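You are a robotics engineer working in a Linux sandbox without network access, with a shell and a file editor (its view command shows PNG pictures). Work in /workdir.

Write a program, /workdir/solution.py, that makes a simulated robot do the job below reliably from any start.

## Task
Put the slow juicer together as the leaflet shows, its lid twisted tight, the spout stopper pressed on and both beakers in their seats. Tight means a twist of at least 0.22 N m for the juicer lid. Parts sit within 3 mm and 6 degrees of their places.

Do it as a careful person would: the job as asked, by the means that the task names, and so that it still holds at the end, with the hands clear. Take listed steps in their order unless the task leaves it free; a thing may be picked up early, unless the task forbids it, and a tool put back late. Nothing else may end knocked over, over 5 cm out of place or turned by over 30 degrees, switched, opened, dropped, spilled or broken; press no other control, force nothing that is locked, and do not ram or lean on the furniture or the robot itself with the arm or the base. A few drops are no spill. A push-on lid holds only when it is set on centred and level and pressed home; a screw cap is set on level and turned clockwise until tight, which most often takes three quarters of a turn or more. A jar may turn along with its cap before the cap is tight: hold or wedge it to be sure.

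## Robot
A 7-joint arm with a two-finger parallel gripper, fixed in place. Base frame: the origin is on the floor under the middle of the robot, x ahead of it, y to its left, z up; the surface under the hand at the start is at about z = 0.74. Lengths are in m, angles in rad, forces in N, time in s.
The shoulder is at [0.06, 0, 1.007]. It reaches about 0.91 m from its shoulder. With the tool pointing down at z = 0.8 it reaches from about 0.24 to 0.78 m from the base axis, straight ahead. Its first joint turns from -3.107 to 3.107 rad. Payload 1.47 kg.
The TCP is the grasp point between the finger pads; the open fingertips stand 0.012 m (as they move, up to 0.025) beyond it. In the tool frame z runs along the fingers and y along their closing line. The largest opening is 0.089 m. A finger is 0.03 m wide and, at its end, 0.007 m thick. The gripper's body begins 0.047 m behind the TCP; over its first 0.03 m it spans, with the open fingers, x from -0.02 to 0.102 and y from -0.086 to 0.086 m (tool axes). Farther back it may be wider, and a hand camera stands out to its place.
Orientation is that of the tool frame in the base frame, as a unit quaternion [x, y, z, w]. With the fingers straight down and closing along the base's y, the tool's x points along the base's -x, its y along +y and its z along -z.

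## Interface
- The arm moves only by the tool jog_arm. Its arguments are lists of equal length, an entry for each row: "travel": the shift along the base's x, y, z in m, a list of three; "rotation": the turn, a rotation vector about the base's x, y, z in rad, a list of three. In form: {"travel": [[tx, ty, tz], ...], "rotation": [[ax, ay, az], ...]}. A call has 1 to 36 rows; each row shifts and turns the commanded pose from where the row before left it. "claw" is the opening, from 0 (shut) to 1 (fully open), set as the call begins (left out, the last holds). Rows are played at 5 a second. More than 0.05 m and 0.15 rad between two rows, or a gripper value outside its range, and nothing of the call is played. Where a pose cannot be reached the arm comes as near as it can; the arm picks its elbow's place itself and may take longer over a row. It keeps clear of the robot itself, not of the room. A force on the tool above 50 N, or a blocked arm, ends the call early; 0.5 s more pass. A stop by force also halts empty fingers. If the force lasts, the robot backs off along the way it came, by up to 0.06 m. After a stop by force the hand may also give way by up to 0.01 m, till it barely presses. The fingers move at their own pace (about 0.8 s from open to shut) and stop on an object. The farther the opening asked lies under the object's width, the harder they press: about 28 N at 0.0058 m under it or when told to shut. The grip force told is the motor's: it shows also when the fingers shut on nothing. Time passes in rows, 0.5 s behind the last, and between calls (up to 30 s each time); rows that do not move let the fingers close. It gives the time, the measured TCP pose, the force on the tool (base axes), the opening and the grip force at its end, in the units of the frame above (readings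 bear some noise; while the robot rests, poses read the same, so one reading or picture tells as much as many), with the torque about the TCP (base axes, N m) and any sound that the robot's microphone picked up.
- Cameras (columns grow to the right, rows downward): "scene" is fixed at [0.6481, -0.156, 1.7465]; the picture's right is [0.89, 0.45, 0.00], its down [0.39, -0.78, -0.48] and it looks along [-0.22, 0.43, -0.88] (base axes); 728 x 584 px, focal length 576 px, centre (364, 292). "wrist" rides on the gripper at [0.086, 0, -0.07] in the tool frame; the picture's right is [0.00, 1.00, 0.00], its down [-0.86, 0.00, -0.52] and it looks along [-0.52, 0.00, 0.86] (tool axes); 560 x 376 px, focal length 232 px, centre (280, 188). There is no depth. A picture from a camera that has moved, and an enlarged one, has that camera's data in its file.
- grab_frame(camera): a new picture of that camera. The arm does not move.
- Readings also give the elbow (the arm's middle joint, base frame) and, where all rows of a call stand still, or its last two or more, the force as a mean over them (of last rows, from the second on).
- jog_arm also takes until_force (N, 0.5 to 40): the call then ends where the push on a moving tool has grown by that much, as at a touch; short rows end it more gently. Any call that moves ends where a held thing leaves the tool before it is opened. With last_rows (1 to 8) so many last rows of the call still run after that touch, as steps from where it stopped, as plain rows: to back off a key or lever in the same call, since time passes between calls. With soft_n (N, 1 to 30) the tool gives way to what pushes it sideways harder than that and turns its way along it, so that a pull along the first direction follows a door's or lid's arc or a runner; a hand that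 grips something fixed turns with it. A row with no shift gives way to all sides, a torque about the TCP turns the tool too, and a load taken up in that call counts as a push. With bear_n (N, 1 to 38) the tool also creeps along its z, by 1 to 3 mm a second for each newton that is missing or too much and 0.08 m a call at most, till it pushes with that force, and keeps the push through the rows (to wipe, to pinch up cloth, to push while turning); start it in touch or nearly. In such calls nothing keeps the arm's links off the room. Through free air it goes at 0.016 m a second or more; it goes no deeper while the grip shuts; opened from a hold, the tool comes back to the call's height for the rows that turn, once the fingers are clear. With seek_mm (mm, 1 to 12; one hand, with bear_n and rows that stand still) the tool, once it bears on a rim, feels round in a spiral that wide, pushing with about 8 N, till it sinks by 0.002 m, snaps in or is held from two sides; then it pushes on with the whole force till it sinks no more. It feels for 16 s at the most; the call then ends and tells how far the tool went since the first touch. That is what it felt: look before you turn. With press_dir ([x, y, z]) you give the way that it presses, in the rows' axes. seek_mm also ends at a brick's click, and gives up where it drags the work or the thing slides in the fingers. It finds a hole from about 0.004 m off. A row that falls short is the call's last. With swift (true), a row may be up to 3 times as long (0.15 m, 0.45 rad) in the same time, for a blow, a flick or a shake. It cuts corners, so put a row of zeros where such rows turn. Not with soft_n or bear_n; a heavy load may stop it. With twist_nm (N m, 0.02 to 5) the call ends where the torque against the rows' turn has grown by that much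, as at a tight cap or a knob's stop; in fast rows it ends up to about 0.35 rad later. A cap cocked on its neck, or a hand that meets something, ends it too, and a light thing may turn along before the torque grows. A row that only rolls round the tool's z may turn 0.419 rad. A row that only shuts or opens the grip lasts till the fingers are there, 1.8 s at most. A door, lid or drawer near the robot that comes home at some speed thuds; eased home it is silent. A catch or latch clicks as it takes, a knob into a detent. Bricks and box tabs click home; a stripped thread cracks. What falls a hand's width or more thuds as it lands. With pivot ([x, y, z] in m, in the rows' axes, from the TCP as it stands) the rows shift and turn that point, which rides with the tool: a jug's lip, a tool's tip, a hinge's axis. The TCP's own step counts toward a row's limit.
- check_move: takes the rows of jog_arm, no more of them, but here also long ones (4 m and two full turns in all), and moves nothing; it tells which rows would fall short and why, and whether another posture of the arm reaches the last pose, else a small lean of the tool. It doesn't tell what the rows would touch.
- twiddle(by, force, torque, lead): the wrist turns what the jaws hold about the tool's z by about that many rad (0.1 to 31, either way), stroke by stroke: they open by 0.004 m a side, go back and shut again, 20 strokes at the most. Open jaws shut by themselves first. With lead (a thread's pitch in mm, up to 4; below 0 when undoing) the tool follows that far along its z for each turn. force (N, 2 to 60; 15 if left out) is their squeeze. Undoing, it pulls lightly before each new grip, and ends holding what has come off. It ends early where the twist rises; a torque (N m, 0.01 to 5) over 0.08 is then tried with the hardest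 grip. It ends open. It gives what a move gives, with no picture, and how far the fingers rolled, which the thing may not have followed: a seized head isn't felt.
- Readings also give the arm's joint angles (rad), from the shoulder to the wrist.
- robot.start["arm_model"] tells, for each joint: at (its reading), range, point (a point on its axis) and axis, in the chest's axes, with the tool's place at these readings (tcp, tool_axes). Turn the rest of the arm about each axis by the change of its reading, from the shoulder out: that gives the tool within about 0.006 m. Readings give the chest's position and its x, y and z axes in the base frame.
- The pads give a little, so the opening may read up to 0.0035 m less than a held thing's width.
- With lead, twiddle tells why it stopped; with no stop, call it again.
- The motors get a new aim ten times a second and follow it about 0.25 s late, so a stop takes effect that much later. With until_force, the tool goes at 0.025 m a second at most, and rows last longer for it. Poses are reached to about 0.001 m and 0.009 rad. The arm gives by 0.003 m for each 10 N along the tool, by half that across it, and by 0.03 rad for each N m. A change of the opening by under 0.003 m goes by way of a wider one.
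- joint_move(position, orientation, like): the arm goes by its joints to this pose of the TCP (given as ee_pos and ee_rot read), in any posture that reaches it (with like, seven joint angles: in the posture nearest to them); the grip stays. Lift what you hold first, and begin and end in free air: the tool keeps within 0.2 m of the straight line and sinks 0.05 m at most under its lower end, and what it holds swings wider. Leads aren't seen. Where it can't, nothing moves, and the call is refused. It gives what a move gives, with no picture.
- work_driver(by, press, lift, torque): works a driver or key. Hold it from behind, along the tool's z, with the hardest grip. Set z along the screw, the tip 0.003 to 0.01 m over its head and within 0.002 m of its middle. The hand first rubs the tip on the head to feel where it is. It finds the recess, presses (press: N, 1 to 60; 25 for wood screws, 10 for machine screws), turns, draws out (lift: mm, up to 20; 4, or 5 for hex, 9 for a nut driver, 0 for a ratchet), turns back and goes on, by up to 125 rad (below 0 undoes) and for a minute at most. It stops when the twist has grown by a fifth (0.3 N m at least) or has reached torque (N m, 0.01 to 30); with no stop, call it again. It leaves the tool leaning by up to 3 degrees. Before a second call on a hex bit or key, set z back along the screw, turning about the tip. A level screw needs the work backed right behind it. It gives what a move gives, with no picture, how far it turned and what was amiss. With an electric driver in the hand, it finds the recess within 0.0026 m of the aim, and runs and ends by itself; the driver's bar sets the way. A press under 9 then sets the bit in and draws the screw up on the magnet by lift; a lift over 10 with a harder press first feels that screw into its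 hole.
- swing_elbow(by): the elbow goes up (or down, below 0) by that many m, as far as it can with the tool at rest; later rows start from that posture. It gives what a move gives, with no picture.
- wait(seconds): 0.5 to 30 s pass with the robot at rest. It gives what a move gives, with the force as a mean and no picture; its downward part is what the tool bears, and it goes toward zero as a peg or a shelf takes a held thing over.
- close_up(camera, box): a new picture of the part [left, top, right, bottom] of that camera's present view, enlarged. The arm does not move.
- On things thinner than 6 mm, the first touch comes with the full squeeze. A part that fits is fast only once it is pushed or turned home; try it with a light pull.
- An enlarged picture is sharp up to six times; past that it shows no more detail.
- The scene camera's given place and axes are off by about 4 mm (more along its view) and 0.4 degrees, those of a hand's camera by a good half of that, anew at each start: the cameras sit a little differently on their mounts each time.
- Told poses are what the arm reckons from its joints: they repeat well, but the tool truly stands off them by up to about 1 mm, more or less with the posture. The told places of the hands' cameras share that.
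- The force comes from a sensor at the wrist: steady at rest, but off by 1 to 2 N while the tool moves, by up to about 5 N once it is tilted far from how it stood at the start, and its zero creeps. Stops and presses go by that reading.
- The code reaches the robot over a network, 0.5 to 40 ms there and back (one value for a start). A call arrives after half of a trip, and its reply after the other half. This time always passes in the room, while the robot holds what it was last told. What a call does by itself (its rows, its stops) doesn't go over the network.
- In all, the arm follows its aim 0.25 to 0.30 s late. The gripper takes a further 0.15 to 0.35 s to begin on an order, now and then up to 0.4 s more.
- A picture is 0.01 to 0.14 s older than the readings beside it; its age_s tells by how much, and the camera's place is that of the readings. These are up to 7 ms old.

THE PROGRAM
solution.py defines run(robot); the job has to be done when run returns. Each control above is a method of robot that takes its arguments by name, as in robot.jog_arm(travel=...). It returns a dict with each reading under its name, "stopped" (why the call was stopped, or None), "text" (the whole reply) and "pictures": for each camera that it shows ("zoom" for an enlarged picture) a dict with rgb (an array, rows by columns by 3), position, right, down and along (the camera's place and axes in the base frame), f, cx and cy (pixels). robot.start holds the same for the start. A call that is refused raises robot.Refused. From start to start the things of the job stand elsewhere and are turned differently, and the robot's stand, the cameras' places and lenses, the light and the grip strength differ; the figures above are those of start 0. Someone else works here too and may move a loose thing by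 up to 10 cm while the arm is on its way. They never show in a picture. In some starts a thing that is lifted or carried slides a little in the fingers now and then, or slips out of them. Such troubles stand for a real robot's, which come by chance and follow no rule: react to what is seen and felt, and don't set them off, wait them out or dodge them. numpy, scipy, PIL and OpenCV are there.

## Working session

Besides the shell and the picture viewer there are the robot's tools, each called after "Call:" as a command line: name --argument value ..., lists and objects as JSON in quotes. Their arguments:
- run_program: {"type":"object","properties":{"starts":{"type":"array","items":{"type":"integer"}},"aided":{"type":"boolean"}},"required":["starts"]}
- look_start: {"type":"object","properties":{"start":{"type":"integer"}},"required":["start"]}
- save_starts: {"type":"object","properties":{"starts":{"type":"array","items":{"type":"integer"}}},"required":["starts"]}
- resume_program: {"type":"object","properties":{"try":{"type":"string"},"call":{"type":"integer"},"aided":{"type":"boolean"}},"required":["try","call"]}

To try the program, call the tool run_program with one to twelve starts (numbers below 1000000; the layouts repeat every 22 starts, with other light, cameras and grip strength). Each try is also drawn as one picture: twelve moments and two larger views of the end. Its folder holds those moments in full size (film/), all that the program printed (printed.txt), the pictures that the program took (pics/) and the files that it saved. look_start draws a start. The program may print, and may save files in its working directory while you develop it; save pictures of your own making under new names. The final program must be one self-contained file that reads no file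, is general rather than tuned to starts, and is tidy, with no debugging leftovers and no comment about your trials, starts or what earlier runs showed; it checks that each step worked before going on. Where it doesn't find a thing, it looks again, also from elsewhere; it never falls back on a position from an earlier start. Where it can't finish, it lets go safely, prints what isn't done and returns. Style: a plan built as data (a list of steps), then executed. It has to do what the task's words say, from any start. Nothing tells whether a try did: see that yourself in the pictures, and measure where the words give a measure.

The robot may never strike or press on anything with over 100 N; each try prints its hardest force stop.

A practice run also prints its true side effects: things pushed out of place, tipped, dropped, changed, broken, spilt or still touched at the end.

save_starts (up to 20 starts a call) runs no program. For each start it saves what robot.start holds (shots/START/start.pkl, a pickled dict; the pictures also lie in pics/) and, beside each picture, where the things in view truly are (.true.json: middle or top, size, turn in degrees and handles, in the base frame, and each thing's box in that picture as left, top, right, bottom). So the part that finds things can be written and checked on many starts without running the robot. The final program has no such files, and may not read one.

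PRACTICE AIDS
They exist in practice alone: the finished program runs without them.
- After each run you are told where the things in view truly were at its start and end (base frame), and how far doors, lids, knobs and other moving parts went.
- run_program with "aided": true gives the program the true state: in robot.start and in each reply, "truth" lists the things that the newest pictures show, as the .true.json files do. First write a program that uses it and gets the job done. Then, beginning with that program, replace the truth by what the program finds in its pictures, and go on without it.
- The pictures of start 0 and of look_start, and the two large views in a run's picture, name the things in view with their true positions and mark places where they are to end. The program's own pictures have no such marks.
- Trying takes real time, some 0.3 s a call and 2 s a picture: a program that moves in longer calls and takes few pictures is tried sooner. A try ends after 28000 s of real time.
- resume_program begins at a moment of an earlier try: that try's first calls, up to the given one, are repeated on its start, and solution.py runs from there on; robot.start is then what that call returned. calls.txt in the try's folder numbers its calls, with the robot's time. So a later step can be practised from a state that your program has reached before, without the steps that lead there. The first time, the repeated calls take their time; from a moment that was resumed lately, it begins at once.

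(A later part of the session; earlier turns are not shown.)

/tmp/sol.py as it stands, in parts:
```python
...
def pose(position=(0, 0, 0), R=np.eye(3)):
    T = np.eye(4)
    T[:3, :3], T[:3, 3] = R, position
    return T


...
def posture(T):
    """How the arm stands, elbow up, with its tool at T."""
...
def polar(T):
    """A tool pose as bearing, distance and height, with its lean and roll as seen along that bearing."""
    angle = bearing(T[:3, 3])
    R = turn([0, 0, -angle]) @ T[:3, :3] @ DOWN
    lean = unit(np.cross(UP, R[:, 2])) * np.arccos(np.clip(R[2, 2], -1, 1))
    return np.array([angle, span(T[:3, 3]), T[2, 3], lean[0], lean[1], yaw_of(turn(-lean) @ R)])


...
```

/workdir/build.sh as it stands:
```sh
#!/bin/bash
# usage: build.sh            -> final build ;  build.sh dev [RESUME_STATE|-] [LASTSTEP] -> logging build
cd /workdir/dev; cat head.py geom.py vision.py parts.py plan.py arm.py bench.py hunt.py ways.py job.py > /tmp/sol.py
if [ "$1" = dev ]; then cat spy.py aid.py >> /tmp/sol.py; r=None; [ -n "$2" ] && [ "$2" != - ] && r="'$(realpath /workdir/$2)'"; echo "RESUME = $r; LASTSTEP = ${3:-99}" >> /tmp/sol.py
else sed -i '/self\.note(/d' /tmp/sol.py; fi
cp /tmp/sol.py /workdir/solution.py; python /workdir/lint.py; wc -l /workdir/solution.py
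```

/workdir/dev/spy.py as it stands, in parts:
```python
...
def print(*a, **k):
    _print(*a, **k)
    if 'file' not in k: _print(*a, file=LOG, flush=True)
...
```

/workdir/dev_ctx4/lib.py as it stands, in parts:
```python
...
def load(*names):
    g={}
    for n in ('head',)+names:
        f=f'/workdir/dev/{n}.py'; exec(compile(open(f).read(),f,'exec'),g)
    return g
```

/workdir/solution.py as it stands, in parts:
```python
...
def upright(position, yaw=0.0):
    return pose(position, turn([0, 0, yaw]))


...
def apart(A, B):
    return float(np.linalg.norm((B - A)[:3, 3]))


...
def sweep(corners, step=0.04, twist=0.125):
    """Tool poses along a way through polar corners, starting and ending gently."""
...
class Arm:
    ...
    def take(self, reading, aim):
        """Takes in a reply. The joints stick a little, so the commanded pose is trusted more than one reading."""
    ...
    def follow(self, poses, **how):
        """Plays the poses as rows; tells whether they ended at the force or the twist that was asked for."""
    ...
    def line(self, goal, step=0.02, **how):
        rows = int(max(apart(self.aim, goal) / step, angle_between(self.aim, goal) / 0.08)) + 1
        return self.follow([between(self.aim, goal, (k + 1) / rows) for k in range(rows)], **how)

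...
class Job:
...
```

```bash
cd /workdir; grep -n -m3 -B8 "XTRA" runs/019_start15/log.txt | cut -c1-520 | head -40; ls runs/019_start15 | grep -v -E "^fit|^wide" | head; head -30 runs/019_start15/calls.txt | cut -c1-200
```

```text
7-  fit5 leaflet 0.85 d [-63.0 -12.0 4.0] [0.0 0.0 -3.6] at [626.6 507.8 4.0] 1.0s 
8-  fit6 leaflet 0.85 d [49.9 48.7 3.9] [0.0 0.0 15.4] at [626.6 507.8 3.9] 1.2s 
9-  fit7 leaflet 0.24 d [0.4 -23.0 1.3] [0.0 0.0 -1.8] at [597.4 502.3 1.3] 0.6s 
10-  fit8 leaflet 0.24 d [-45.9 -61.4 -0.3] [0.0 0.0 6.6] at [559.1 514.8 -0.3] 0.6s 
11-  fit9 leaflet 0.25 d [48.8 -39.6 1.2] [0.0 0.0 -10.1] at [736.1 504.1 1.2] 1.0s 
12-  fit10 leaflet 0.25 d [-10.5 -43.1 1.1] [0.0 0.0 -8.1] at [550.5 517.8 1.1] 1.1s 
13-  fit11 leaflet 0.29 d [-2.3 -0.1 2.1] [0.0 0.0 0.7] at [766.6 502.5 2.1] 0.9s 
14-  fit12 leaflet 0.85 d [22.7 -8.5 3.9] [0.0 0.0 5.9] at [626.6 507.8 3.9] 0.5s 
15:  #2 jog_a t=8.1 n=36  [469.8, 59.6, 1159.9] F [-0.1, 0.1, -0.1] M [-0.02, -0.02, 0.0] gap 88.8 0.1 q37 -0.342 -3.061   XTRA out of reach, approached as far as the arm can: row 13 (row 13: joint 7 at its end (1 is at the shoulder); short by 0.004 m and 0.035 rad)
16-  wide004
17-  fit13 leaflet 0.74 d [-1.0 -5.7 -0.1] [0.0 0.0 0.0] at [621.7 504.8 -0.1] 0.9s 
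18-== 1 measure base call 4 9.1 25
19:  #5 jog_a t=10.8 n=26  [469.5, 59.2, 1159.8] F [0.2, -0.2, 0.1] M [0.02, 0.04, 0.01] gap 88.8 0.0 q37 -0.347 -3.06   XTRA out of reach, approached as far as the arm can: row 3 (row 3: joint 7 at its end (1 is at the shoulder); short by 0.006 m and 0.052 rad)
20-  wide007
21-  fit14 base 0.69 d [1.2 -11.4 2.3] [0.0 0.0 3.2] at [456.7 362.1 -0.7] 2.9s err [-2.3 0.1 -0.7] tilt 0/0.0 yaw -51.0/-51.2
22:  #9 jog_a t=14.8 n=16 claw=1.00 [469.5, 59.2, 1159.8] F [0.0, -0.2, 0.0] M [0.03, 0.01, 0.01] gap 88.8 0.1 q37 -0.347 -3.06   XTRA out of reach, approached as far as the arm can: row 1 (row 1: joint 7 at its end (1 is at the shoulder); short by 0.015 m and 0.035 rad)
calls.txt
film
film.png
log.txt
pics
printed.txt
solution.py
state0.pkl
state1.pkl
state17.pkl
1 0.1 s grab_frame
2 8.1 s jog_arm
3 9.1 s wait
4 9.1 s grab_frame
5 10.8 s jog_arm
6 11.8 s wait
7 11.8 s grab_frame
8 13.0 s close_up
9 14.8 s jog_arm
10 15.8 s wait
11 15.8 s close_up
12 17.6 s jog_arm
13 18.6 s wait
14 18.6 s close_up
15 20.4 s jog_arm
16 21.4 s wait
17 21.4 s close_up
18 23.2 s jog_arm
19 24.2 s jog_arm
20 25.2 s wait
21 25.2 s close_up
22 27.1 s jog_arm
23 28.1 s wait
24 28.1 s close_up
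25 29.9 s jog_arm
26 31.0 s wait
27 31.0 s close_up
28 32.9 s jog_arm
29 33.8 s jog_arm
30 34.8 s wait
```

```bash
cd /workdir; grep -n -B4 -A2 -E "blocked|force on the tool.*50|no free way" runs/019_start18/log.txt | cut -c1-330 | head -90
```

```text
173-  wide163
174-  #164 jog_a t=287.6 n=15 claw=1.00 [507.5, 414.1, 856.4] F [-0.3, 0.3, 0.1] M [-0.04, -0.07, 0.03] gap 88.8 0.1 q37 0.443 0.18   
175-  #167 jog_a t=293.5 n=21 claw=1.00 [474.5, 446.3, 907.8] F [-0.2, 0.0, -0.2] M [-0.01, -0.06, 0.02] gap 88.8 0.0 q37 0.761 -1.689   
176-  any070 stopper 0.95 at [490. 400.  10.] tilt 0.0 15s err [-1.1 -0.9  0. ] true tilt 0
177:press on stopper: there is no free way for the arm
178-  #170 jog_a t=328.4 n=17 claw=0.39 [484.0, 400.7, 893.7] F [-0.1, 0.1, -0.4] M [-0.03, -0.02, 0.03] gap 35.1 0.0 q37 0.386 -0.122   
179-  fit71 stopper 0.96 d [0.3 -1.3 -0.1] [-0.0 -0.0 -0.0] at [490.9 401.0 -0.1] 0.1s err [-0.4 0.2 -0.1] tilt 0/0.0
180:  #173 jog_a t=333.4 n=18  [463.3, 385.1, 926.5] F [-1.2, -0.2, 3.1] M [-0.03, -0.13, 0.04] gap 35.1 0.1 q37 0.436 -0.096  STOP row 16: the force on the tool passed its limit at XTRA stops so far: 1, the hardest at 50 N
181:press on stopper: stopped in row 16: the force on the tool passed its limit at 50 N (the readings are from after the stop)
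182-  #174 jog_a t=350.4 n=14 claw=0.39 [481.7, 409.0, 893.4] F [-0.7, -0.2, -0.2] M [0.01, -0.11, 0.07] gap 35.1 0.1 q37 0.405 -0.539   XTRA stops so far: 1, the hardest at 50 N
183-  fit72 stopper 0.83 d [1.0 0.4 -0.0] [-0.0 0.0 -0.0] at [489.9 401.5 -0.1] 0.2s err [-1.3 0.7 -0.1] tilt 0/0.0
--
189-  #183 jog_a t=362.5 n=4  [491.4, 421.3, 816.0] F [0.1, -0.4, -0.3] M [0.01, -0.02, 0.02] gap 20.9 27.9 q37 0.375 -0.517   XTRA stops so far: 1, the hardest at 50 N
190-  #184 jog_a t=367.0 n=16  [407.9, 576.1, 896.7] F [-0.3, 0.0, 0.0] M [0.0, -0.06, 0.02] gap 20.9 28.0 q37 0.559 -1.199   XTRA stops so far: 1, the hardest at 50 N
191-  fit74 stopper 0.79 d [-2.0 -0.1 0.5] [0.1 4.2 0.1] at [424.6 568.2 124.0] 0.2s err [-2.5 -0.1 -1.0] tilt 1/3.8
192-  #187 jog_a t=370.1 n=6  [405.4, 577.6, 789.3] F [-0.5, 0.5, 0.5] M [-0.02, -0.05, 0.0] gap 20.9 28.4 q37 0.471 -1.045   XTRA stops so far: 1, the hardest at 50 N
193:  #188 jog_a t=372.5 n=11 until_force=4 [405.3, 577.6, 770.2] F [-0.8, 0.3, 0.5] M [-0.03, -0.11, 0.01] gap 20.9 28.0 q37 0.459 -1.03  STOP row 10: the force on the tool changed by as much  XTRA stops so far: 1, the hardest at 50 N
194-  #189 jog_a t=373.7 n=1 claw=0.39 [405.2, 577.6, 770.1] F [-0.7, 0.5, -0.1] M [-0.06, -0.12, -0.01] gap 34.9 0.1 q37 0.459 -1.03   XTRA stops so far: 1, the hardest at 50 N
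195-  #190 jog_a t=375.0 n=4  [387.4, 584.5, 797.6] F [-1.0, 0.1, 0.1] M [0.01, -0.14, 0.04] gap 34.9 0.1 q37 0.475 -1.037   XTRA stops so far: 1, the hardest at 50 N
--
209-  fit80 bowl 0.66 d [-0.4 -0.0 -0.1] [0.0 -0.1 0.2] at [468.6 301.7 111.8] 0.5s err [-1.0 0.2 -2.7] tilt 0/0.1 yaw -48.0/-48.0
210-  #207 jog_a t=404.1 n=1  [526.3, 239.1, 914.3] F [-0.1, 0.4, 0.0] M [-0.06, -0.02, 0.02] gap 20.9 27.7 q37 0.211 1.36   XTRA stops so far: 1, the hardest at 50 N
211-  #208 jog_a t=405.0 n=2  [526.9, 238.4, 914.5] F [-0.8, 0.1, -0.1] M [-0.02, -0.12, 0.02] gap 20.9 27.8 q37 0.211 1.351   XTRA stops so far: 1, the hardest at 50 N
212-  #209 jog_a t=406.0 n=2  [526.7, 238.9, 914.8] F [-0.4, 0.2, 0.4] M [-0.03, -0.08, 0.02] gap 20.9 27.9 q37 0.213 1.342   XTRA stops so far: 1, the hardest at 50 N
213:  #210 jog_a t=408.1 n=10 until_force=4 [527.6, 238.3, 901.3] F [0.2, -1.9, 1.3] M [-0.09, -0.17, 0.04] gap 20.9 27.7 q37 0.209 1.349 HEARD snap STOP row 8: the force on the tool changed by as much a XTRA stops so far: 1, the hardest at 50 N
214-    pressed 2.76 snap
215-  #211 jog_a t=409.5 n=1 claw=0.37 [526.2, 238.9, 901.3] F [-0.4, 0.4, -0.2] M [-0.06, -0.07, 0.02] gap 32.8 0.1 q37 0.209 1.351   XTRA stops so far: 1, the hardest at 50 N
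--
241-  #241 jog_a t=470.3 n=22 claw=1.00 [445.3, 599.9, 864.5] F [-0.8, 0.2, 0.0] M [-0.04, -0.13, -0.01] gap 88.8 0.1 q37 0.887 -1.571   XTRA stops so far: 1, the hardest at 50 N
242-  any085 gate 0.90 at [489. 624.   2.] tilt 90.0 14s err [-0.7  0.   0. ] true tilt 90
243-  #244 jog_a t=488.4 n=15 claw=0.40 [490.6, 604.4, 893.2] F [-0.6, 0.5, 0.2] M [-0.09, -0.07, -0.05] gap 36.0 0.0 q37 0.974 -0.62   XTRA stops so far: 1, the hardest at 50 N
244-  fit86 gate 1.00 d [0.0 0.1 -0.3] [0.3 0.0 -0.0] at [488.7 642.3 2.0] 0.2s err [-0.7 0.3 -0.0] tilt 90/90.0 yaw 2.0/-178.3
245:  #247 jog_a t=491.4 n=6  [491.8, 578.6, 826.4] F [-0.3, 0.4, 0.3] M [-0.07, -0.04, -0.01] gap 36.0 0.1 q37 0.925 -0.674  STOP row 6: the arm was blocked (forearm on something  XTRA the forearm leant on something, up to 26 N | stops so far: 2, the hardest at 50 N
246:set in gate: stopped in row 6: the arm was blocked (forearm on something outside)
247-  #248 jog_a t=498.8 n=30 claw=0.40 [490.2, 604.3, 893.0] F [-0.7, 0.4, 0.0] M [-0.05, -0.1, -0.05] gap 36.0 0.1 q37 0.384 1.899   XTRA the forearm leant on something, up to 7 N | stops so far: 2, the hardest at 50 N
248-  fit87 gate 0.77 d [0.1 -0.0 2.3] [-0.1 -0.0 0.0] at [488.8 640.0 1.9] 0.2s err [-0.7 -2.0 -0.1] tilt 90/90.0 yaw 2.0/-178.3
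249-  #251 jog_a t=501.8 n=6  [491.0, 574.9, 799.7] F [-0.3, 0.3, -0.4] M [0.0, -0.04, 0.0] gap 36.0 0.1 q37 0.492 1.7   XTRA stops so far: 2, the hardest at 50 N
250-  fit88 gate 0.60 d [0.4 -0.4 3.3] [-0.8 -0.0 0.0] at [488.5 636.7 1.5] 0.1s err [-0.7 -5.2 -0.5] tilt 90/90.0 yaw 2.0/-177.5
251-  #254 jog_a t=503.7 n=1  [491.7, 578.0, 794.2] F [-0.5, 0.2, -0.2] M [-0.02, -0.06, -0.02] gap 36.0 0.0 q37 0.49 1.689   XTRA stops so far: 2, the hardest at 50 N
252:  #255 jog_a t=504.8 n=9 until_force=5 [494.2, 583.0, 792.3] F [-0.6, 0.9, 0.3] M [-0.12, -0.07, -0.03] gap 36.0 0.2 q37 0.483 1.698  STOP row 4: the arm was blocked; the commanded pose is XTRA the forearm leant on something, up to 21 N | stops so far: 3, the hardest at 50 N
253:set in gate: stopped in row 4: the arm was blocked
254-  #256 jog_a t=505.7 n=2  [490.8, 574.7, 802.3] F [-0.9, 0.2, -0.3] M [0.0, -0.11, -0.08] gap 36.0 0.1 q37 0.497 1.691   XTRA stops so far: 3, the hardest at 50 N
255-  #257 jog_a t=513.3 n=31 claw=0.40 [491.3, 598.0, 895.3] F [-0.8, 0.3, 0.6] M [-0.1, -0.11, -0.06] gap 36.0 0.0 q37 0.958 -0.667   XTRA stops so far: 3, the hardest at 50 N
256-  fit89 gate 1.00 d [0.0 0.5 -5.7] [0.8 0.0 -0.0] at [488.7 642.4 1.5] 0.1s err [-0.8 0.4 -0.5] tilt 90/90.0 yaw 2.0/-178.3
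257:  #260 jog_a t=516.4 n=6  [499.3, 584.7, 831.4] F [-0.8, 0.1, -0.2] M [0.0, -0.1, -0.07] gap 36.0 0.0 q37 0.901 -0.719  STOP row 6: the arm was blocked (forearm on something  XTRA the forearm leant on something, up to 55 N | hardest press of base, trunk or arm so far: 54 N | stops so far: 4, the hardest at 50 N
258:set in gate: stopped in row 6: the arm was blocked (forearm on something outside)
259-  #261 jog_a t=524.2 n=32 claw=0.40 [490.1, 605.1, 891.8] F [-0.7, 0.5, 0.2] M [-0.09, -0.09, -0.06] gap 36.0 0.2 q37 0.351 1.876   XTRA the forearm leant on something, up to 9 N | hardest press of base, trunk or arm so far: 54 N | stops so far: 4, the hardest at 50 N
260-  fit90 gate 0.85 d [0.0 0.1 1.9] [0.1 0.0 -0.0] at [488.9 640.5 1.5] 0.2s err [-0.6 -1.5 -0.5] tilt 90/90.0 yaw 2.0/-178.4
--
270-  #274 jog_a t=543.7 n=5 until_force=8 [392.2, 386.1, 919.7] F [-0.9, 0.1, 0.1] M [0.02, -0.1, 0.09] gap 26.0 28.3 q37 -0.068 2.274   XTRA hardest press of base, trunk or arm so far: 54 N | stops so far: 4, the hardest at 50 N
271-  fit94 gate 1.00 d [0.1 -0.0 0.5] [0.1 -0.2 -0.1] at [410.2 365.4 138.2] 0.2s err [0.1 -0.8 -1.8] tilt 179/0.4 yaw 42.0/-48.1
272-  fit95 bowl 0.56 d [1.2 0.6 0.2] [-0.0 0.0 -1.2] at [469.9 299.8 112.1] 0.5s err [0.3 -1.7 -2.4] tilt 0/0.0 yaw -49.0/-49.1
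273-  #277 jog_a t=546.2 n=1  [395.4, 387.8, 920.4] F [-1.0, 0.4, -0.2] M [-0.05, -0.13, 0.08] gap 26.0 27.7 q37 -0.072 2.262   XTRA hardest press of base, trunk or arm so far: 54 N | stops so far: 4, the hardest at 50 N
274:  #278 jog_a t=549.0 n=13 until_force=4 [395.0, 388.4, 898.6] F [-1.3, 0.2, 1.3] M [0.01, -0.11, 0.12] gap 26.0 28.3 q37 -0.07 2.29  STOP row 12: the force on the tool changed by as much  XTRA hardest press of base, trunk or arm so far: 54 N | stops so far: 4, the hardest at 50 N
275-    lowered 1.31
276-  #279 jog_a t=550.3 n=1 claw=0.40 [395.0, 388.4, 898.6] F [-1.1, -0.1, 0.1] M [0.01, -0.11, 0.12] gap 36.0 0.0 q37 -0.07 2.29   XTRA hardest press of base, trunk or arm so far: 54 N | stops so far: 4, the hardest at 50 N
--
289-  #293 jog_a t=582.6 n=36  [272.8, 315.7, 896.0] F [-0.4, 0.0, -0.2] M [0.0, -0.07, 0.03] gap 31.2 27.3 q37 -0.384 -0.586   XTRA hardest press of base, trunk or arm so far: 54 N | stops so far: 4, the hardest at 50 N
290-  #294 jog_a t=585.7 n=13  [412.2, 573.7, 894.5] F [-1.1, -0.4, -0.3] M [0.02, -0.15, 0.08] gap 31.2 27.5 q37 -0.333 -1.347   XTRA hardest press of base, trunk or arm so far: 54 N | stops so far: 4, the hardest at 50 N
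291-  fit99 ring 0.91 d [-2.2 0.2 0.2] [-0.1 0.5 -0.1] at [425.8 566.7 124.3] 0.6s err [-0.9 -0.4 -1.7] tilt 0/0.4
292-  #297 jog_a t=588.8 n=6  [410.3, 575.1, 788.6] F [-0.8, 0.4, 0.2] M [-0.04, -0.07, 0.01] gap 31.2 28.2 q37 -0.344 -1.246   XTRA hardest press of base, trunk or arm so far: 54 N | stops so far: 4, the hardest at 50 N
293:  #298 jog_a t=591.6 n=11 until_force=4 [410.3, 575.1, 769.5] F [-1.0, 0.2, 0.9] M [-0.03, -0.07, 0.02] gap 31.2 27.4 q37 -0.337 -1.229  STOP row 11: the force on the tool changed by as much  XTRA hardest press of base, trunk or arm so far: 54 N | stops so far: 4, the hardest at 50 N
294-  #299 jog_a t=592.7 n=1 claw=0.52 [410.3, 575.1, 769.5] F [-0.7, 0.4, 0.2] M [-0.03, -0.07, 0.01] gap 46.1 0.0 q37 -0.337 -1.229   XTRA hardest press of base, trunk or arm so far: 54 N | stops so far: 4, the hardest at 50 N
295-  #300 jog_a t=593.8 n=3  [395.1, 581.7, 788.9] F [-0.4, 0.4, 0.1] M [-0.04, -0.05, -0.01] gap 46.1 0.2 q37 -0.33 -1.23   XTRA hardest press of base, trunk or arm so far: 54 N | stops so far: 4, the hardest at 50 N
--
310-  #317 jog_a t=620.9 n=1  [470.3, 301.7, 939.6] F [-0.3, 0.1, 0.1] M [-0.02, -0.05, 0.0] gap 32.1 27.5 q37 -0.353 -1.182   XTRA hardest press of base, trunk or arm so far: 54 N | stops so far: 4, the hardest at 50 N
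311-  #318 jog_a t=621.8 n=2  [469.2, 301.3, 939.7] F [-0.7, 0.5, 0.1] M [-0.09, -0.11, 0.01] gap 32.1 28.0 q37 -0.351 -1.18   XTRA hardest press of base, trunk or arm so far: 54 N | stops so far: 4, the hardest at 50 N
312-  #319 jog_a t=622.8 n=2  [469.6, 300.5, 939.4] F [-0.3, 0.2, 0.3] M [-0.04, -0.05, 0.02] gap 32.1 28.0 q37 -0.351 -1.182   XTRA hardest press of base, trunk or arm so far: 54 N | stops so far: 4, the hardest at 50 N
313-  #320 jog_a t=623.7 n=2  [469.9, 301.6, 940.1] F [-0.3, 0.0, 0.1] M [-0.01, -0.06, 0.01] gap 32.1 28.5 q37 -0.349 -1.182   XTRA hardest press of base, trunk or arm so far: 54 N | stops so far: 4, the hardest at 50 N
314:  #321 jog_a t=627.7 n=26 until_force=4 [470.0, 301.4, 902.2] F [-0.1, 0.2, -0.1] M [-0.04, -0.02, 0.01] gap 31.6 27.9 q37 -0.335 -1.204  STOP row 17: the force on the tool changed by as much  XTRA hardest press of base, trunk or arm so far: 54 N | stops so far: 4, the hardest at 50 N
315-    lowered 17.6
316-  fit106 ring 0.70 d [-0.0 0.1 1.6] [0.0 -0.0 0.0] at [469.4 300.8 133.5] 0.7s err [-1.7 1.1 -0.5] tilt 0/0.0
317-  #324 jog_a t=636.0 n=32 bear_n=3 press_dir=[0, 0, -1] [470.0, 302.3, 888.6] F [-1.5, 2.8, 2.5] M [-0.11, 0.01, 0.01] gap 31.6 28.0 q37 -0.325 -1.21   XTRA hardest press of base, trunk or arm so far: 54 N | stops so far: 4, the hardest at 50 N
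318:  #325 jog_a t=637.1 n=5 until_force=4 [469.8, 302.2, 888.4] F [-1.2, 1.2, 1.0] M [-0.06, -0.03, 0.02] gap 31.6 27.8 q37 -0.323 -1.208  STOP row 3: the force on the tool changed by as much a XTRA hardest press of base, trunk or arm so far: 54 N | stops so far: 4, the hardest at 50 N
319-    lowered 2.18
320-  fit107 ring 0.75 d [-0.0 -0.0 0.3] [0.0 0.0 -0.0] at [469.0 301.6 119.3] 0.9s err [-1.0 1.8 -0.7] tilt 0/0.2
321-  #328 jog_a t=645.5 n=32 bear_n=3 press_dir=[0, 0, -1] [469.6, 302.1, 888.4] F [-1.6, 0.6, 4.5] M [-0.03, -0.04, 0.02] gap 31.6 27.9 q37 -0.316 -1.206   XTRA hardest press of base, trunk or arm so far: 54 N | stops so far: 4, the hardest at 50 N
322:  #329 jog_a t=646.6 n=4 until_force=4 [469.2, 301.8, 888.4] F [-1.0, 0.7, 1.2] M [0.01, 0.03, 0.03] gap 31.6 27.6 q37 -0.314 -1.206  STOP row 3: the force on the tool changed by as much a XTRA hardest press of base, trunk or arm so far: 54 N | stops so far: 4, the hardest at 50 N
323-    lowered 1.88
324-  #330 jog_a t=648.2 n=1 claw=0.44 [469.6, 301.4, 888.4] F [-0.3, 0.0, 0.1] M [-0.01, -0.05, 0.01] gap 38.8 0.1 q37 -0.314 -1.208   XTRA hardest press of base, trunk or arm so far: 54 N | stops so far: 4, the hardest at 50 N
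--
340-  #347 jog_a t=680.4 n=8 until_force=8 [486.6, 261.2, 992.1] F [-0.7, 0.3, -0.5] M [-0.09, -0.13, 0.0] gap 7.6 28.1 q37 -0.52 0.131   XTRA hardest press of base, trunk or arm so far: 54 N | stops so far: 4, the hardest at 50 N
341-  fit113 cage 0.72 d [-0.0 0.1 0.0] [0.0 0.0 -0.0] at [469.7 301.2 172.0] 0.6s err [-0.2 0.2 -3.0] tilt 0/0.1
342-  fit114 bowl 0.45 d [-0.7 -0.7 -0.3] [0.0 0.0 0.8] at [468.9 301.0 111.5] 0.5s err [-0.7 -0.6 -3.0] tilt 0/0.0 yaw -49.0/-48.9
343-  #350 jog_a t=683.4 n=1  [485.5, 260.8, 991.8] F [-0.5, 0.2, -0.4] M [-0.05, -0.09, 0.0] gap 7.6 27.8 q37 -0.518 0.134   XTRA hardest press of base, trunk or arm so far: 54 N | stops so far: 4, the hardest at 50 N
344:  #351 jog_a t=689.0 n=26 until_force=4 [485.5, 261.4, 937.2] F [-0.8, -0.1, 0.5] M [-0.02, -0.11, 0.0] gap 7.6 27.8 q37 -0.508 0.106  STOP row 25: the force on the tool changed by as much  XTRA hardest press of base, trunk or arm so far: 54 N | stops so far: 4, the hardest at 50 N
345-    lowered 0.32
346-  #352 jog_a t=690.1 n=1 claw=0.19 [485.5, 261.4, 937.2] F [-0.6, 0.1, 0.3] M [-0.04, -0.09, 0.0] gap 16.4 0.0 q37 -0.508 0.106   XTRA hardest press of base, trunk or arm so far: 54 N | stops so far: 4, the hardest at 50 N
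--
364-  fit121 bowl 0.45 d [0.7 0.0 -0.2] [-0.0 -0.0 0.1] at [468.9 300.4 111.6] 0.4s err [-0.7 -1.2 -2.9] tilt 0/0.0 yaw -49.0/-49.0
```

```bash
cd /workdir; cat tmp/pl.py | head -30; cat > tmp/st.py <<'E'
import pickle, numpy as np
exec(open('/workdir/tmp/pl.py').read().split("if __name__")[0])
np.set_printoptions(precision=2, suppress=True, linewidth=200)
for s in range(20):
    st=pickle.load(open(f'/workdir/shots/{s}/start.pkl','rb'))
    T=pose(st['ee_pos'],Rotation.from_quat(st['ee_rot']).as_matrix()); p=posture(T)
    print(s,np.array(st['ee_pos']),np.array(st['joint angles']),'polar roll',round(polar(T)[5],2),'model roll',round(p.roll,2),'elbow',np.array(st['elbow']),p.elbow)
print(st['arm_model'])
E
python tmp/st.py
```

```text
import os,time; os.environ['MODS']='geom vision parts plan arm bench hunt ways job'
exec(open('/workdir/dev/off.py').read())
TRUE = {'juicer base':'base','juice beaker':'juice beaker','pulp beaker':'pulp beaker','juice sieve':'sieve','juicer bowl':'bowl','pulp gate':'gate','sealing ring':'ring','wiper cage':'cage','strainer basket':'basket','juicer auger':'auger','feed hopper':'hopper','food pusher':'pusher','spout stopper':'stopper','juicer lid':'lid','small drying stand':'stand','slow juicer leaflet':'leaflet'}
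def truth(s):
    P={}
    for cam in ('scene','wrist'):
        for e in json.load(open(f'shots/{s}/pics/000_{cam}.true.json'))['things']:
            if e['name'] in TRUE: P[TRUE[e['name']]]=upright(list(e['centre'][:2]) + [e['foot_top_z'][0]], np.radians(e['yaw'] + 90 * (e['name'] in ('pulp gate', 'small drying stand'))))
    return P
if __name__=='__main__':
  for s in map(int,sys.argv[1:]):
    b=Bench(); b.poses=truth(s); print('start',s,'missing',set(PARTS)-set(b.poses),'base',round(span(b.poses['base'][:3,3]),2)); out=[]; t=time.time()
    for st in PLAN:
        if st.carrier is None: continue
        c=b.poses[st.carrier]; seat=upright(apply(c,np.array([st.seat[0],0,st.seat[1]])*MM),yaw_of(c))
        if st.part in b.poses:
            cost,g,T=best_grasp(b,st.part,seat,st.entry*MM+5*MM)
            out.append(f"{st.part[:7]}@{span(b.poses[st.part][:3,3]):.2f}:"+(f"{np.degrees(g.tilt):.0f}/{cost:.1f}" if g else 'NONE'))
        b.poses[st.part]=seat; b.carriers[st.part]=st.carrier
    print('  ',' '.join(out),f'{time.time()-t:.0f}s')
0 [0.15 0.41 1.07] [ 1.34 -0.21  0.01  1.98  0.    1.37 -1.79] polar roll 1.79 model roll -1.79 elbow [ 0.06 -0.01  1.3 ] [ 0.06 -0.01  1.3 ]
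1 [0.17 0.36 1.03] [ 1.27 -0.33  0.    2.19  0.    1.28 -1.87] polar roll 1.87 model roll -1.87 elbow [ 0.05 -0.04  1.3 ] [ 0.05 -0.04  1.3 ]
2 [0.39 0.37 1.08] [ 0.85  0.05  0.    1.66 -0.    1.43 -2.29] polar roll 2.29 model roll -2.29 elbow [0.1  0.05 1.3 ] [0.1  0.05 1.3 ]
3 [0.38 0.09 1.06] [ 1.19 -0.69 -0.67  2.23 -0.4   1.49 -2.47] polar roll 2.88 model roll -2.88 elbow [ 0.03 -0.15  1.26] [-0.03 -0.02  1.29]
4 [0.45 0.29 1.05] [ 0.59  0.02  0.04  1.8  -0.    1.33 -2.5 ] polar roll 2.51 model roll -2.51 elbow [0.11 0.03 1.3 ] [0.11 0.03 1.3 ]
5 [0.31 0.43 1.05] [ 1.03  0.07  0.01  1.73  0.    1.34 -2.11] polar roll 2.11 model roll -2.11 elbow [0.1  0.06 1.3 ] [0.1  0.06 1.3 ]
6 [0.17 0.49 1.05] [ 1.35  0.08  0.    1.71  0.    1.35 -1.79] polar roll 1.79 model roll -1.79 elbow [0.08 0.07 1.29] [0.08 0.07 1.29]
7 [0.27 0.37 1.1 ] [ 1.03 -0.18  0.01  1.86  0.    1.46 -2.1 ] polar roll 2.1 model roll -2.1 elbow [ 0.06 -0.    1.3 ] [ 0.06 -0.    1.3 ]
8 [0.19 0.42 1.1 ] [ 1.26 -0.13  0.01  1.79  0.    1.48 -1.87] polar roll 1.87 model roll -1.87 elbow [0.06 0.02 1.3 ] [0.06 0.01 1.3 ]
9 [0.23 0.47 1.08] [ 1.22  0.06  0.01  1.66  0.    1.42 -1.92] polar roll 1.92 model roll -1.92 elbow [0.08 0.07 1.3 ] [0.08 0.07 1.3 ]
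10 [0.36 0.15 1.02] [ 1.17 -0.59 -0.56  2.33 -0.31  1.34 -2.38] polar roll 2.69 model roll -2.69 elbow [ 0.04 -0.13  1.27] [-0.02 -0.04  1.29]
11 [ 0.43 -0.04  1.04] [-1.55 -0.93  0.96  2.15  0.72  1.62  2.35] polar roll -3.03 model roll 3.03 elbow [0.1  0.22 1.21] [0.   0.01 1.3 ]
12 [0.39 0.06 1.05] [ 1.42 -0.9  -0.82  2.22 -0.61  1.62 -2.34] polar roll 2.98 model roll -2.98 elbow [ 0.07 -0.21  1.22] [-0.03 -0.02  1.29]
13 [0.19 0.42 1.12] [ 1.26 -0.13  0.01  1.75  0.    1.52 -1.87] polar roll 1.87 model roll -1.87 elbow [0.06 0.01 1.3 ] [0.06 0.01 1.3 ]
14 [0.28 0.35 1.05] [ 1.01 -0.24  0.    2.05  0.    1.33 -2.13] polar roll 2.13 model roll -2.13 elbow [ 0.05 -0.01  1.3 ] [ 0.05 -0.02  1.3 ]
15 [ 0.44 -0.03  1.08] [ 1.31 -0.79 -0.93  2.01 -0.61  1.66 -2.65] polar roll -3.05 model roll 3.05 elbow [ 0.05 -0.19  1.24] [0.01 0.   1.3 ]
16 [0.42 0.04 1.03] [ 1.41 -0.81 -0.93  2.18 -0.62  1.53 -2.45] polar roll 3.04 model roll -3.04 elbow [ 0.07 -0.2   1.23] [-0.   -0.01  1.3 ]
17 [0.41 0.22 1.03] [ 0.93 -0.24 -0.32  2.1  -0.08  1.27 -2.5 ] polar roll 2.57 model roll -2.57 elbow [ 0.06 -0.03  1.3 ] [ 0.05 -0.01  1.3 ]
18 [0.4  0.23 1.07] [ 0.86 -0.24 -0.24  1.98 -0.06  1.39 -2.5 ] polar roll 2.55 model roll -2.55 elbow [ 0.06 -0.02  1.3 ] [ 0.05 -0.01  1.3 ]
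19 [0.38 0.07 1.13] [ 1.41 -0.75 -0.72  1.98 -0.47  1.75 -2.4 ] polar roll 2.93 model roll -2.93 elbow [ 0.07 -0.17  1.25] [-0.02 -0.02  1.29]
{'at': [1.41354, -0.75049, -0.72501, 1.98269, -0.4749, 1.75057, -2.39546], 'range': [[-3.05433, 3.05433], [-2.02458, 2.05949], [-3.05433, 3.05433], [-0.05236, 3.15905], [-3.05433, 3.05433], [-1.65806, 3.10669], [-3.05433, 3.05433]], 'point': [[0.06, 0.0, 0.0], [0.06, 0.0, 0.0], [0.0287, -0.1973, 0.2143], [0.0676, -0.1744, 0.2411], [0.3301, 0.0208, 0.3688], [0.3301, 0.0208, 0.3688], [0.3853, 0.0725, 0.2715]], 'axis': [[0.0, 0.0, 1.0], [-0.9877, 0.1565, 0.0], [-0.1067, -0.6735, 0.7314], [-0.6634, 0.5962, 0.4522], [0.7214, 0.67, 0.1749], [-0.6808, 0.7324, 0.0023], [-0.0044, -0.0009, -1.0]], 'slides': [False, False, False, False, False, False, False], 'tcp': [0.3847, 0.0723, 0.1217], 'tool_axes': [[-1.0, -0.0028, 0.0044], [-0.0028, 1.0, -0.0009], [-0.0044, -0.0009, -1.0]]}
```

```bash
cd /workdir; for f in runs/017_start*/log.txt runs/019_start*/log.txt; do echo -n "$f "; grep -oE "q37 [-0-9.]+ [-0-9.]+" $f | awk '{a=$2<0?-$2:$2; if(a>m)m=a; b=$3<0?-$3:$3; if(b>n)n=b; s+=a; c++} END{printf "max|q3| %.2f mean %.2f max|q7| %.2f\n",m,s/c,n}'; done; grep -c "out of reach" runs/01[6-9]_start*/log.txt
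```

```text
runs/017_start0/log.txt max|q3| 0.97 mean 0.48 max|q7| 2.19
runs/017_start1/log.txt max|q3| 1.09 mean 0.47 max|q7| 2.21
runs/017_start11/log.txt max|q3| 2.92 mean 1.99 max|q7| 2.60
runs/017_start12/log.txt max|q3| 0.56 mean 0.22 max|q7| 2.39
runs/017_start13/log.txt max|q3| 2.01 mean 0.69 max|q7| 2.21
runs/017_start2/log.txt max|q3| 1.11 mean 0.58 max|q7| 2.23
runs/017_start5/log.txt max|q3| 1.24 mean 0.56 max|q7| 2.21
runs/017_start6/log.txt max|q3| 0.72 mean 0.22 max|q7| 2.15
runs/017_start8/log.txt max|q3| 1.11 mean 0.66 max|q7| 2.23
runs/017_start9/log.txt max|q3| 1.90 mean 1.02 max|q7| 2.23
runs/019_start10/log.txt max|q3| 2.64 mean 1.02 max|q7| 2.42
runs/019_start14/log.txt max|q3| 2.62 mean 1.24 max|q7| 2.65
runs/019_start15/log.txt max|q3| 0.35 mean 0.35 max|q7| 3.06
runs/019_start16/log.txt max|q3| 0.83 mean 0.24 max|q7| 2.19
runs/019_start18/log.txt max|q3| 1.20 mean 0.37 max|q7| 2.39
runs/019_start19/log.txt max|q3| 2.27 mean 0.83 max|q7| 2.62
runs/019_start4/log.txt max|q3| 2.63 mean 1.28 max|q7| 2.27
runs/019_start7/log.txt max|q3| 2.68 mean 1.97 max|q7| 2.45
runs/016_start10/log.txt:0
runs/016_start19/log.txt:0
runs/016_start3/log.txt:0
runs/016_start7/log.txt:0
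runs/017_start0/log.txt:0
runs/017_start1/log.txt:0
runs/017_start11/log.txt:0
runs/017_start12/log.txt:0
runs/017_start13/log.txt:0
runs/017_start2/log.txt:0
runs/017_start5/log.txt:0
runs/017_start6/log.txt:0
runs/017_start8/log.txt:0
runs/017_start9/log.txt:0
runs/018_start0/log.txt:0
runs/018_start8/log.txt:1
runs/019_start10/log.txt:0
runs/019_start14/log.txt:0
runs/019_start15/log.txt:27
runs/019_start16/log.txt:0
runs/019_start18/log.txt:0
runs/019_start19/log.txt:0
runs/019_start4/log.txt:0
runs/019_start7/log.txt:0
```

```bash
cd /workdir; cp -r dev dev_ctx5; ./build.sh; cat >> solution.py <<'E'

def run(robot):
    import time
    job = Job(robot); arm = job.arm
    def show(tag):
        r = arm.reading; print(tag, r['t'], np.round(r['joint angles'], 2).tolist(), 'elbow off', np.round((r['elbow'] - posture(arm.aim).elbow) * 1e3).tolist(), 'tool off', round(apart(arm.aim, arm.tool) * 1e3, 2), r['stopped'], [l for l in r['text'].split('\n') if not l.startswith(('t:', 'ee_', 'wrist_f', 'moment', 'finger_', 'joint', 'elbow', 'stopped', 'heard', 'chest')) and l.strip()])
    def swing(by):
        try: arm.take(robot.swing_elbow(by=by), arm.aim)
        except robot.Refused as e: print('refused', e)
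        show(f'swing {by}')
    show('start'); swing(1.0); swing(0.3)
    q7 = arm.reading['joint angles'][6]
    arm.line(arm.aim @ upright((0, 0, 0), -np.sign(q7) * 0.9)); show('unwound')
    for goal in ((0.75, 0.5, 1.16, 0, -0.54, 0), (1.3, 0.6, 1.08, 0.6, -0.5, 1.5), (0.1, 0.4, 1.05, -0.7, 0.3, -2), (0.8, 0.62, 1.08, 0.7, -0.3, 2)):
        arm.follow(sweep([polar(arm.aim), goal])); show('moved'); swing(0.3)
E

```

```text
1702 /workdir/solution.py
```

Call:
run_program --starts '[15,11]'

```text
start 15: the program ran to its end; ended at 35 s after 13 calls; force stops 0; side effects: none; picture: runs/020_start15/film.png
truly, at the start (base frame, m): juicer base middle [0.459, 0.362, 0.815], turned -51.0 degrees; juice beaker middle [0.171, 0.679, 0.78], turned -63.0 degrees; pulp beaker middle [0.646, 0.049, 0.78], turned 148.0 degrees; juice sieve middle [0.28, 0.319, 0.755], turned 53.0 degrees; juicer bowl middle [0.332, 0.725, 0.767], turned -65.0 degrees; pulp gate middle [0.407, 0.2, 0.762], turned -61.0 degrees; sealing ring middle [0.329, 0.217, 0.746], turned -65.0 degrees; wiper cage middle [0.716, 0.156, 0.773], turned 40.0 degrees; strainer basket middle [0.662, -0.123, 0.781], turned -9.0 degrees; juicer auger middle [0.513, 0.059, 0.782], turned -139.0 degrees; feed hopper middle [0.056, 0.481, 0.76], turned 53.0 degrees; food pusher middle [0.43, 0.107, 0.783], turned 98.0 degrees; spout stopper middle [0.475, 0.15, 0.75], turned -107.0 degrees; juicer lid middle [0.229, 0.512, 0.79], turned -30.0 degrees; small drying stand middle [0.407, 0.2, 0.746], turned -61.0 degrees
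truly, at the end (base frame, m): juicer base middle [0.459, 0.362, 0.815], turned -51.0 degrees; juice beaker middle [0.171, 0.679, 0.78], turned -63.0 degrees; pulp beaker middle [0.646, 0.049, 0.78], turned 148.0 degrees; juice sieve middle [0.28, 0.319, 0.755], turned 53.0 degrees; juicer bowl middle [0.332, 0.725, 0.767], turned -65.0 degrees; pulp gate middle [0.407, 0.2, 0.762], turned -61.0 degrees; sealing ring middle [0.329, 0.217, 0.746], turned -65.0 degrees; wiper cage middle [0.716, 0.156, 0.773], turned 40.0 degrees; strainer basket middle [0.662, -0.123, 0.781], turned -9.0 degrees; juicer auger middle [0.513, 0.059, 0.782], turned -139.0 degrees; feed hopper middle [0.056, 0.481, 0.76], turned 53.0 degrees; food pusher middle [0.43, 0.107, 0.783], turned 98.0 degrees; spout stopper middle [0.475, 0.15, 0.75], turned -107.0 degrees; juicer lid middle [0.229, 0.512, 0.79], turned -30.0 degrees; slow juicer leaflet middle [0.623, 0.503, 0.873], turned -48.0 degrees; small drying stand middle [0.407, 0.2, 0.746], turned -61.0 degrees
start 0.0 [1.31, -0.79, -0.93, 2.01, -0.61, 1.66, -2.65] elbow off [41.0, -196.0, -65.0] tool off 0.0 None []
refused 1.0 is not a number from -0.4 to 0.4
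swing 1.0 0.0 [1.31, -0.79, -0.93, 2.01, -0.61, 1.66, -2.65] elbow off [41.0, -196.0, -65.0] tool off 0.0 None []
swing 0.3 1.4 [0.69, -0.44, -0.61, 2.05, -0.25, 1.46, -3.0] elbow off [2.0, -81.0, -10.0] tool off 0.1 None ['out of reach, approached as far as the arm can: row 1']
unwound 4.4 [0.51, -0.39, -0.48, 2.05, -0.18, 1.44, -2.16] elbow off [-1.0, -59.0, -6.0] tool off 0.4 None []
moved 7.8 [0.51, -0.32, 0.2, 2.02, 0.1, 0.91, -0.06] elbow off [-12.0, 17.0, -1.0] tool off 0.42 None []
swing 0.3 8.7 [0.51, -0.32, 0.2, 2.02, 0.1, 0.91, -0.07] elbow off [-12.0, 16.0, -1.0] tool off 0.28 None ['out of reach, approached as far as the arm can: row 1']
moved 13.1 [0.87, 0.13, 0.24, 1.79, 0.8, 0.97, -2.09] elbow off [7.0, -3.0, -1.0] tool off 1.05 None []
swing 0.3 14.0 [0.87, 0.13, 0.24, 1.79, 0.81, 0.97, -2.08] elbow off [7.0, -3.0, -1.0] tool off 0.4 None ['out of reach, approached as far as the arm can: row 1']
moved 23.5 [0.54, 0.08, -0.1, 1.79, -0.54, 1.79, 2.36] elbow off [-1.0, 2.0, 0.0] tool off 0.66 None []
swing 0.3 24.4 [0.54, 0.08, -0.1, 1.79, -0.54, 1.79, 2.35] elbow off [-1.0, 2.0, 0.0] tool off 0.5 None ['out of reach, approached as far as the arm can: row 1']
moved 33.8 [0.36, 0.35, 0.24, 1.46, 0.71, 1.25, -2.42] elbow off [8.0, -13.0, -1.0] tool off 0.85 None []
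swing 0.3 34.7 [0.36, 0.35, 0.24, 1.46, 0.71, 1.25, -2.42] elbow off [8.0, -13.0, -1.0] tool off 0.54 None ['out of reach, approached as far as the arm can: row 1']

start 11: the program ran to its end; ended at 38 s after 13 calls; force stops 0; side effects: none; picture: runs/020_start11/film.png
truly, at the start (base frame, m): juicer base middle [0.482, 0.344, 0.815], turned -38.0 degrees; juice beaker middle [0.015, 0.641, 0.78], turned 140.0 degrees; pulp beaker middle [0.727, -0.005, 0.78], turned 127.0 degrees; juice sieve middle [0.309, 0.31, 0.755], turned -154.0 degrees; juicer bowl middle [0.324, 0.596, 0.767], turned -60.0 degrees; pulp gate middle [0.479, 0.174, 0.762], turned -57.0 degrees; sealing ring middle [0.346, 0.201, 0.746], turned -50.0 degrees; wiper cage middle [0.763, 0.303, 0.773], turned -34.0 degrees; strainer basket middle [0.61, 0.075, 0.781], turned -67.0 degrees; juicer auger middle [0.836, 0.184, 0.782], turned -28.0 degrees; feed hopper middle [0.066, 0.527, 0.76], turned -73.0 degrees; food pusher middle [0.451, 0.096, 0.783], turned -33.0 degrees; spout stopper middle [0.186, 0.311, 0.75], turned 128.0 degrees; juicer lid middle [0.213, 0.427, 0.79], turned -60.0 degrees; small drying stand middle [0.479, 0.174, 0.746], turned -57.0 degrees
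truly, at the end (base frame, m): juicer base middle [0.482, 0.344, 0.815], turned -38.0 degrees; juice beaker middle [0.015, 0.641, 0.78], turned 140.0 degrees; pulp beaker middle [0.727, -0.005, 0.78], turned 127.0 degrees; juice sieve middle [0.309, 0.31, 0.755], turned -154.0 degrees; juicer bowl middle [0.324, 0.596, 0.767], turned -60.0 degrees; pulp gate middle [0.479, 0.174, 0.762], turned -57.0 degrees; sealing ring middle [0.346, 0.201, 0.746], turned -50.0 degrees; wiper cage middle [0.763, 0.303, 0.773], turned -34.0 degrees; strainer basket middle [0.61, 0.075, 0.781], turned -67.0 degrees; juicer auger middle [0.836, 0.184, 0.782], turned -28.0 degrees; feed hopper middle [0.066, 0.527, 0.76], turned -73.0 degrees; food pusher middle [0.451, 0.096, 0.783], turned -33.0 degrees; spout stopper middle [0.186, 0.311, 0.75], turned 128.0 degrees; juicer lid middle [0.213, 0.427, 0.79], turned -60.0 degrees; slow juicer leaflet middle [0.617, 0.587, 0.873], turned -43.0 degrees; small drying stand middle [0.479, 0.174, 0.746], turned -57.0 degrees
start 0.0 [-1.55, -0.93, 0.96, 2.15, 0.72, 1.62, 2.35] elbow off [95.0, 212.0, -93.0] tool off 0.0 None []
refused 1.0 is not a number from -0.4 to 0.4
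swing 1.0 0.0 [-1.55, -0.93, 0.96, 2.15, 0.72, 1.62, 2.35] elbow off [95.0, 212.0, -93.0] tool off 0.0 None []
swing 0.3 1.5 [-0.73, -0.44, 0.52, 2.21, 0.22, 1.32, 2.83] elbow off [13.0, 68.0, -7.0] tool off 0.43 None ['out of reach, approached as far as the arm can: row 1']
unwound 4.4 [-0.56, -0.4, 0.38, 2.21, 0.15, 1.31, 1.99] elbow off [8.0, 48.0, -3.0] tool off 0.4 None []
moved 10.2 [0.25, -0.35, 0.41, 2.02, 0.22, 0.92, -0.15] elbow off [-29.0, 34.0, -3.0] tool off 0.56 None []
swing 0.3 11.0 [0.25, -0.35, 0.41, 2.02, 0.22, 0.92, -0.15] elbow off [-29.0, 34.0, -3.0] tool off 0.22 None ['out of reach, approached as far as the arm can: row 1']
moved 16.1 [0.66, 0.13, 0.47, 1.8, 0.77, 0.95, -2.06] elbow off [13.0, -7.0, -0.0] tool off 0.65 None []
swing 0.3 16.9 [0.66, 0.13, 0.47, 1.8, 0.77, 0.95, -2.06] elbow off [13.0, -7.0, -0.0] tool off 0.31 None ['out of reach, approached as far as the arm can: row 1']
moved 26.9 [0.35, 0.08, 0.09, 1.8, -0.55, 1.8, 2.37] elbow off [1.0, -2.0, 0.0] tool off 0.56 None []
swing 0.3 27.8 [0.35, 0.08, 0.09, 1.8, -0.55, 1.8, 2.37] elbow off [1.0, -2.0, 0.0] tool off 0.46 None ['out of reach, approached as far as the arm can: row 1']
moved 37.1 [0.13, 0.38, 0.54, 1.48, 0.59, 1.2, -2.36] elbow off [18.0, -32.0, -2.0] tool off 0.57 None []
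swing 0.3 37.9 [0.13, 0.38, 0.54, 1.48, 0.59, 1.2, -2.36] elbow off [18.0, -32.0, -2.0] tool off 0.5 None ['out of reach, approached as far as the arm can: row 1']
```

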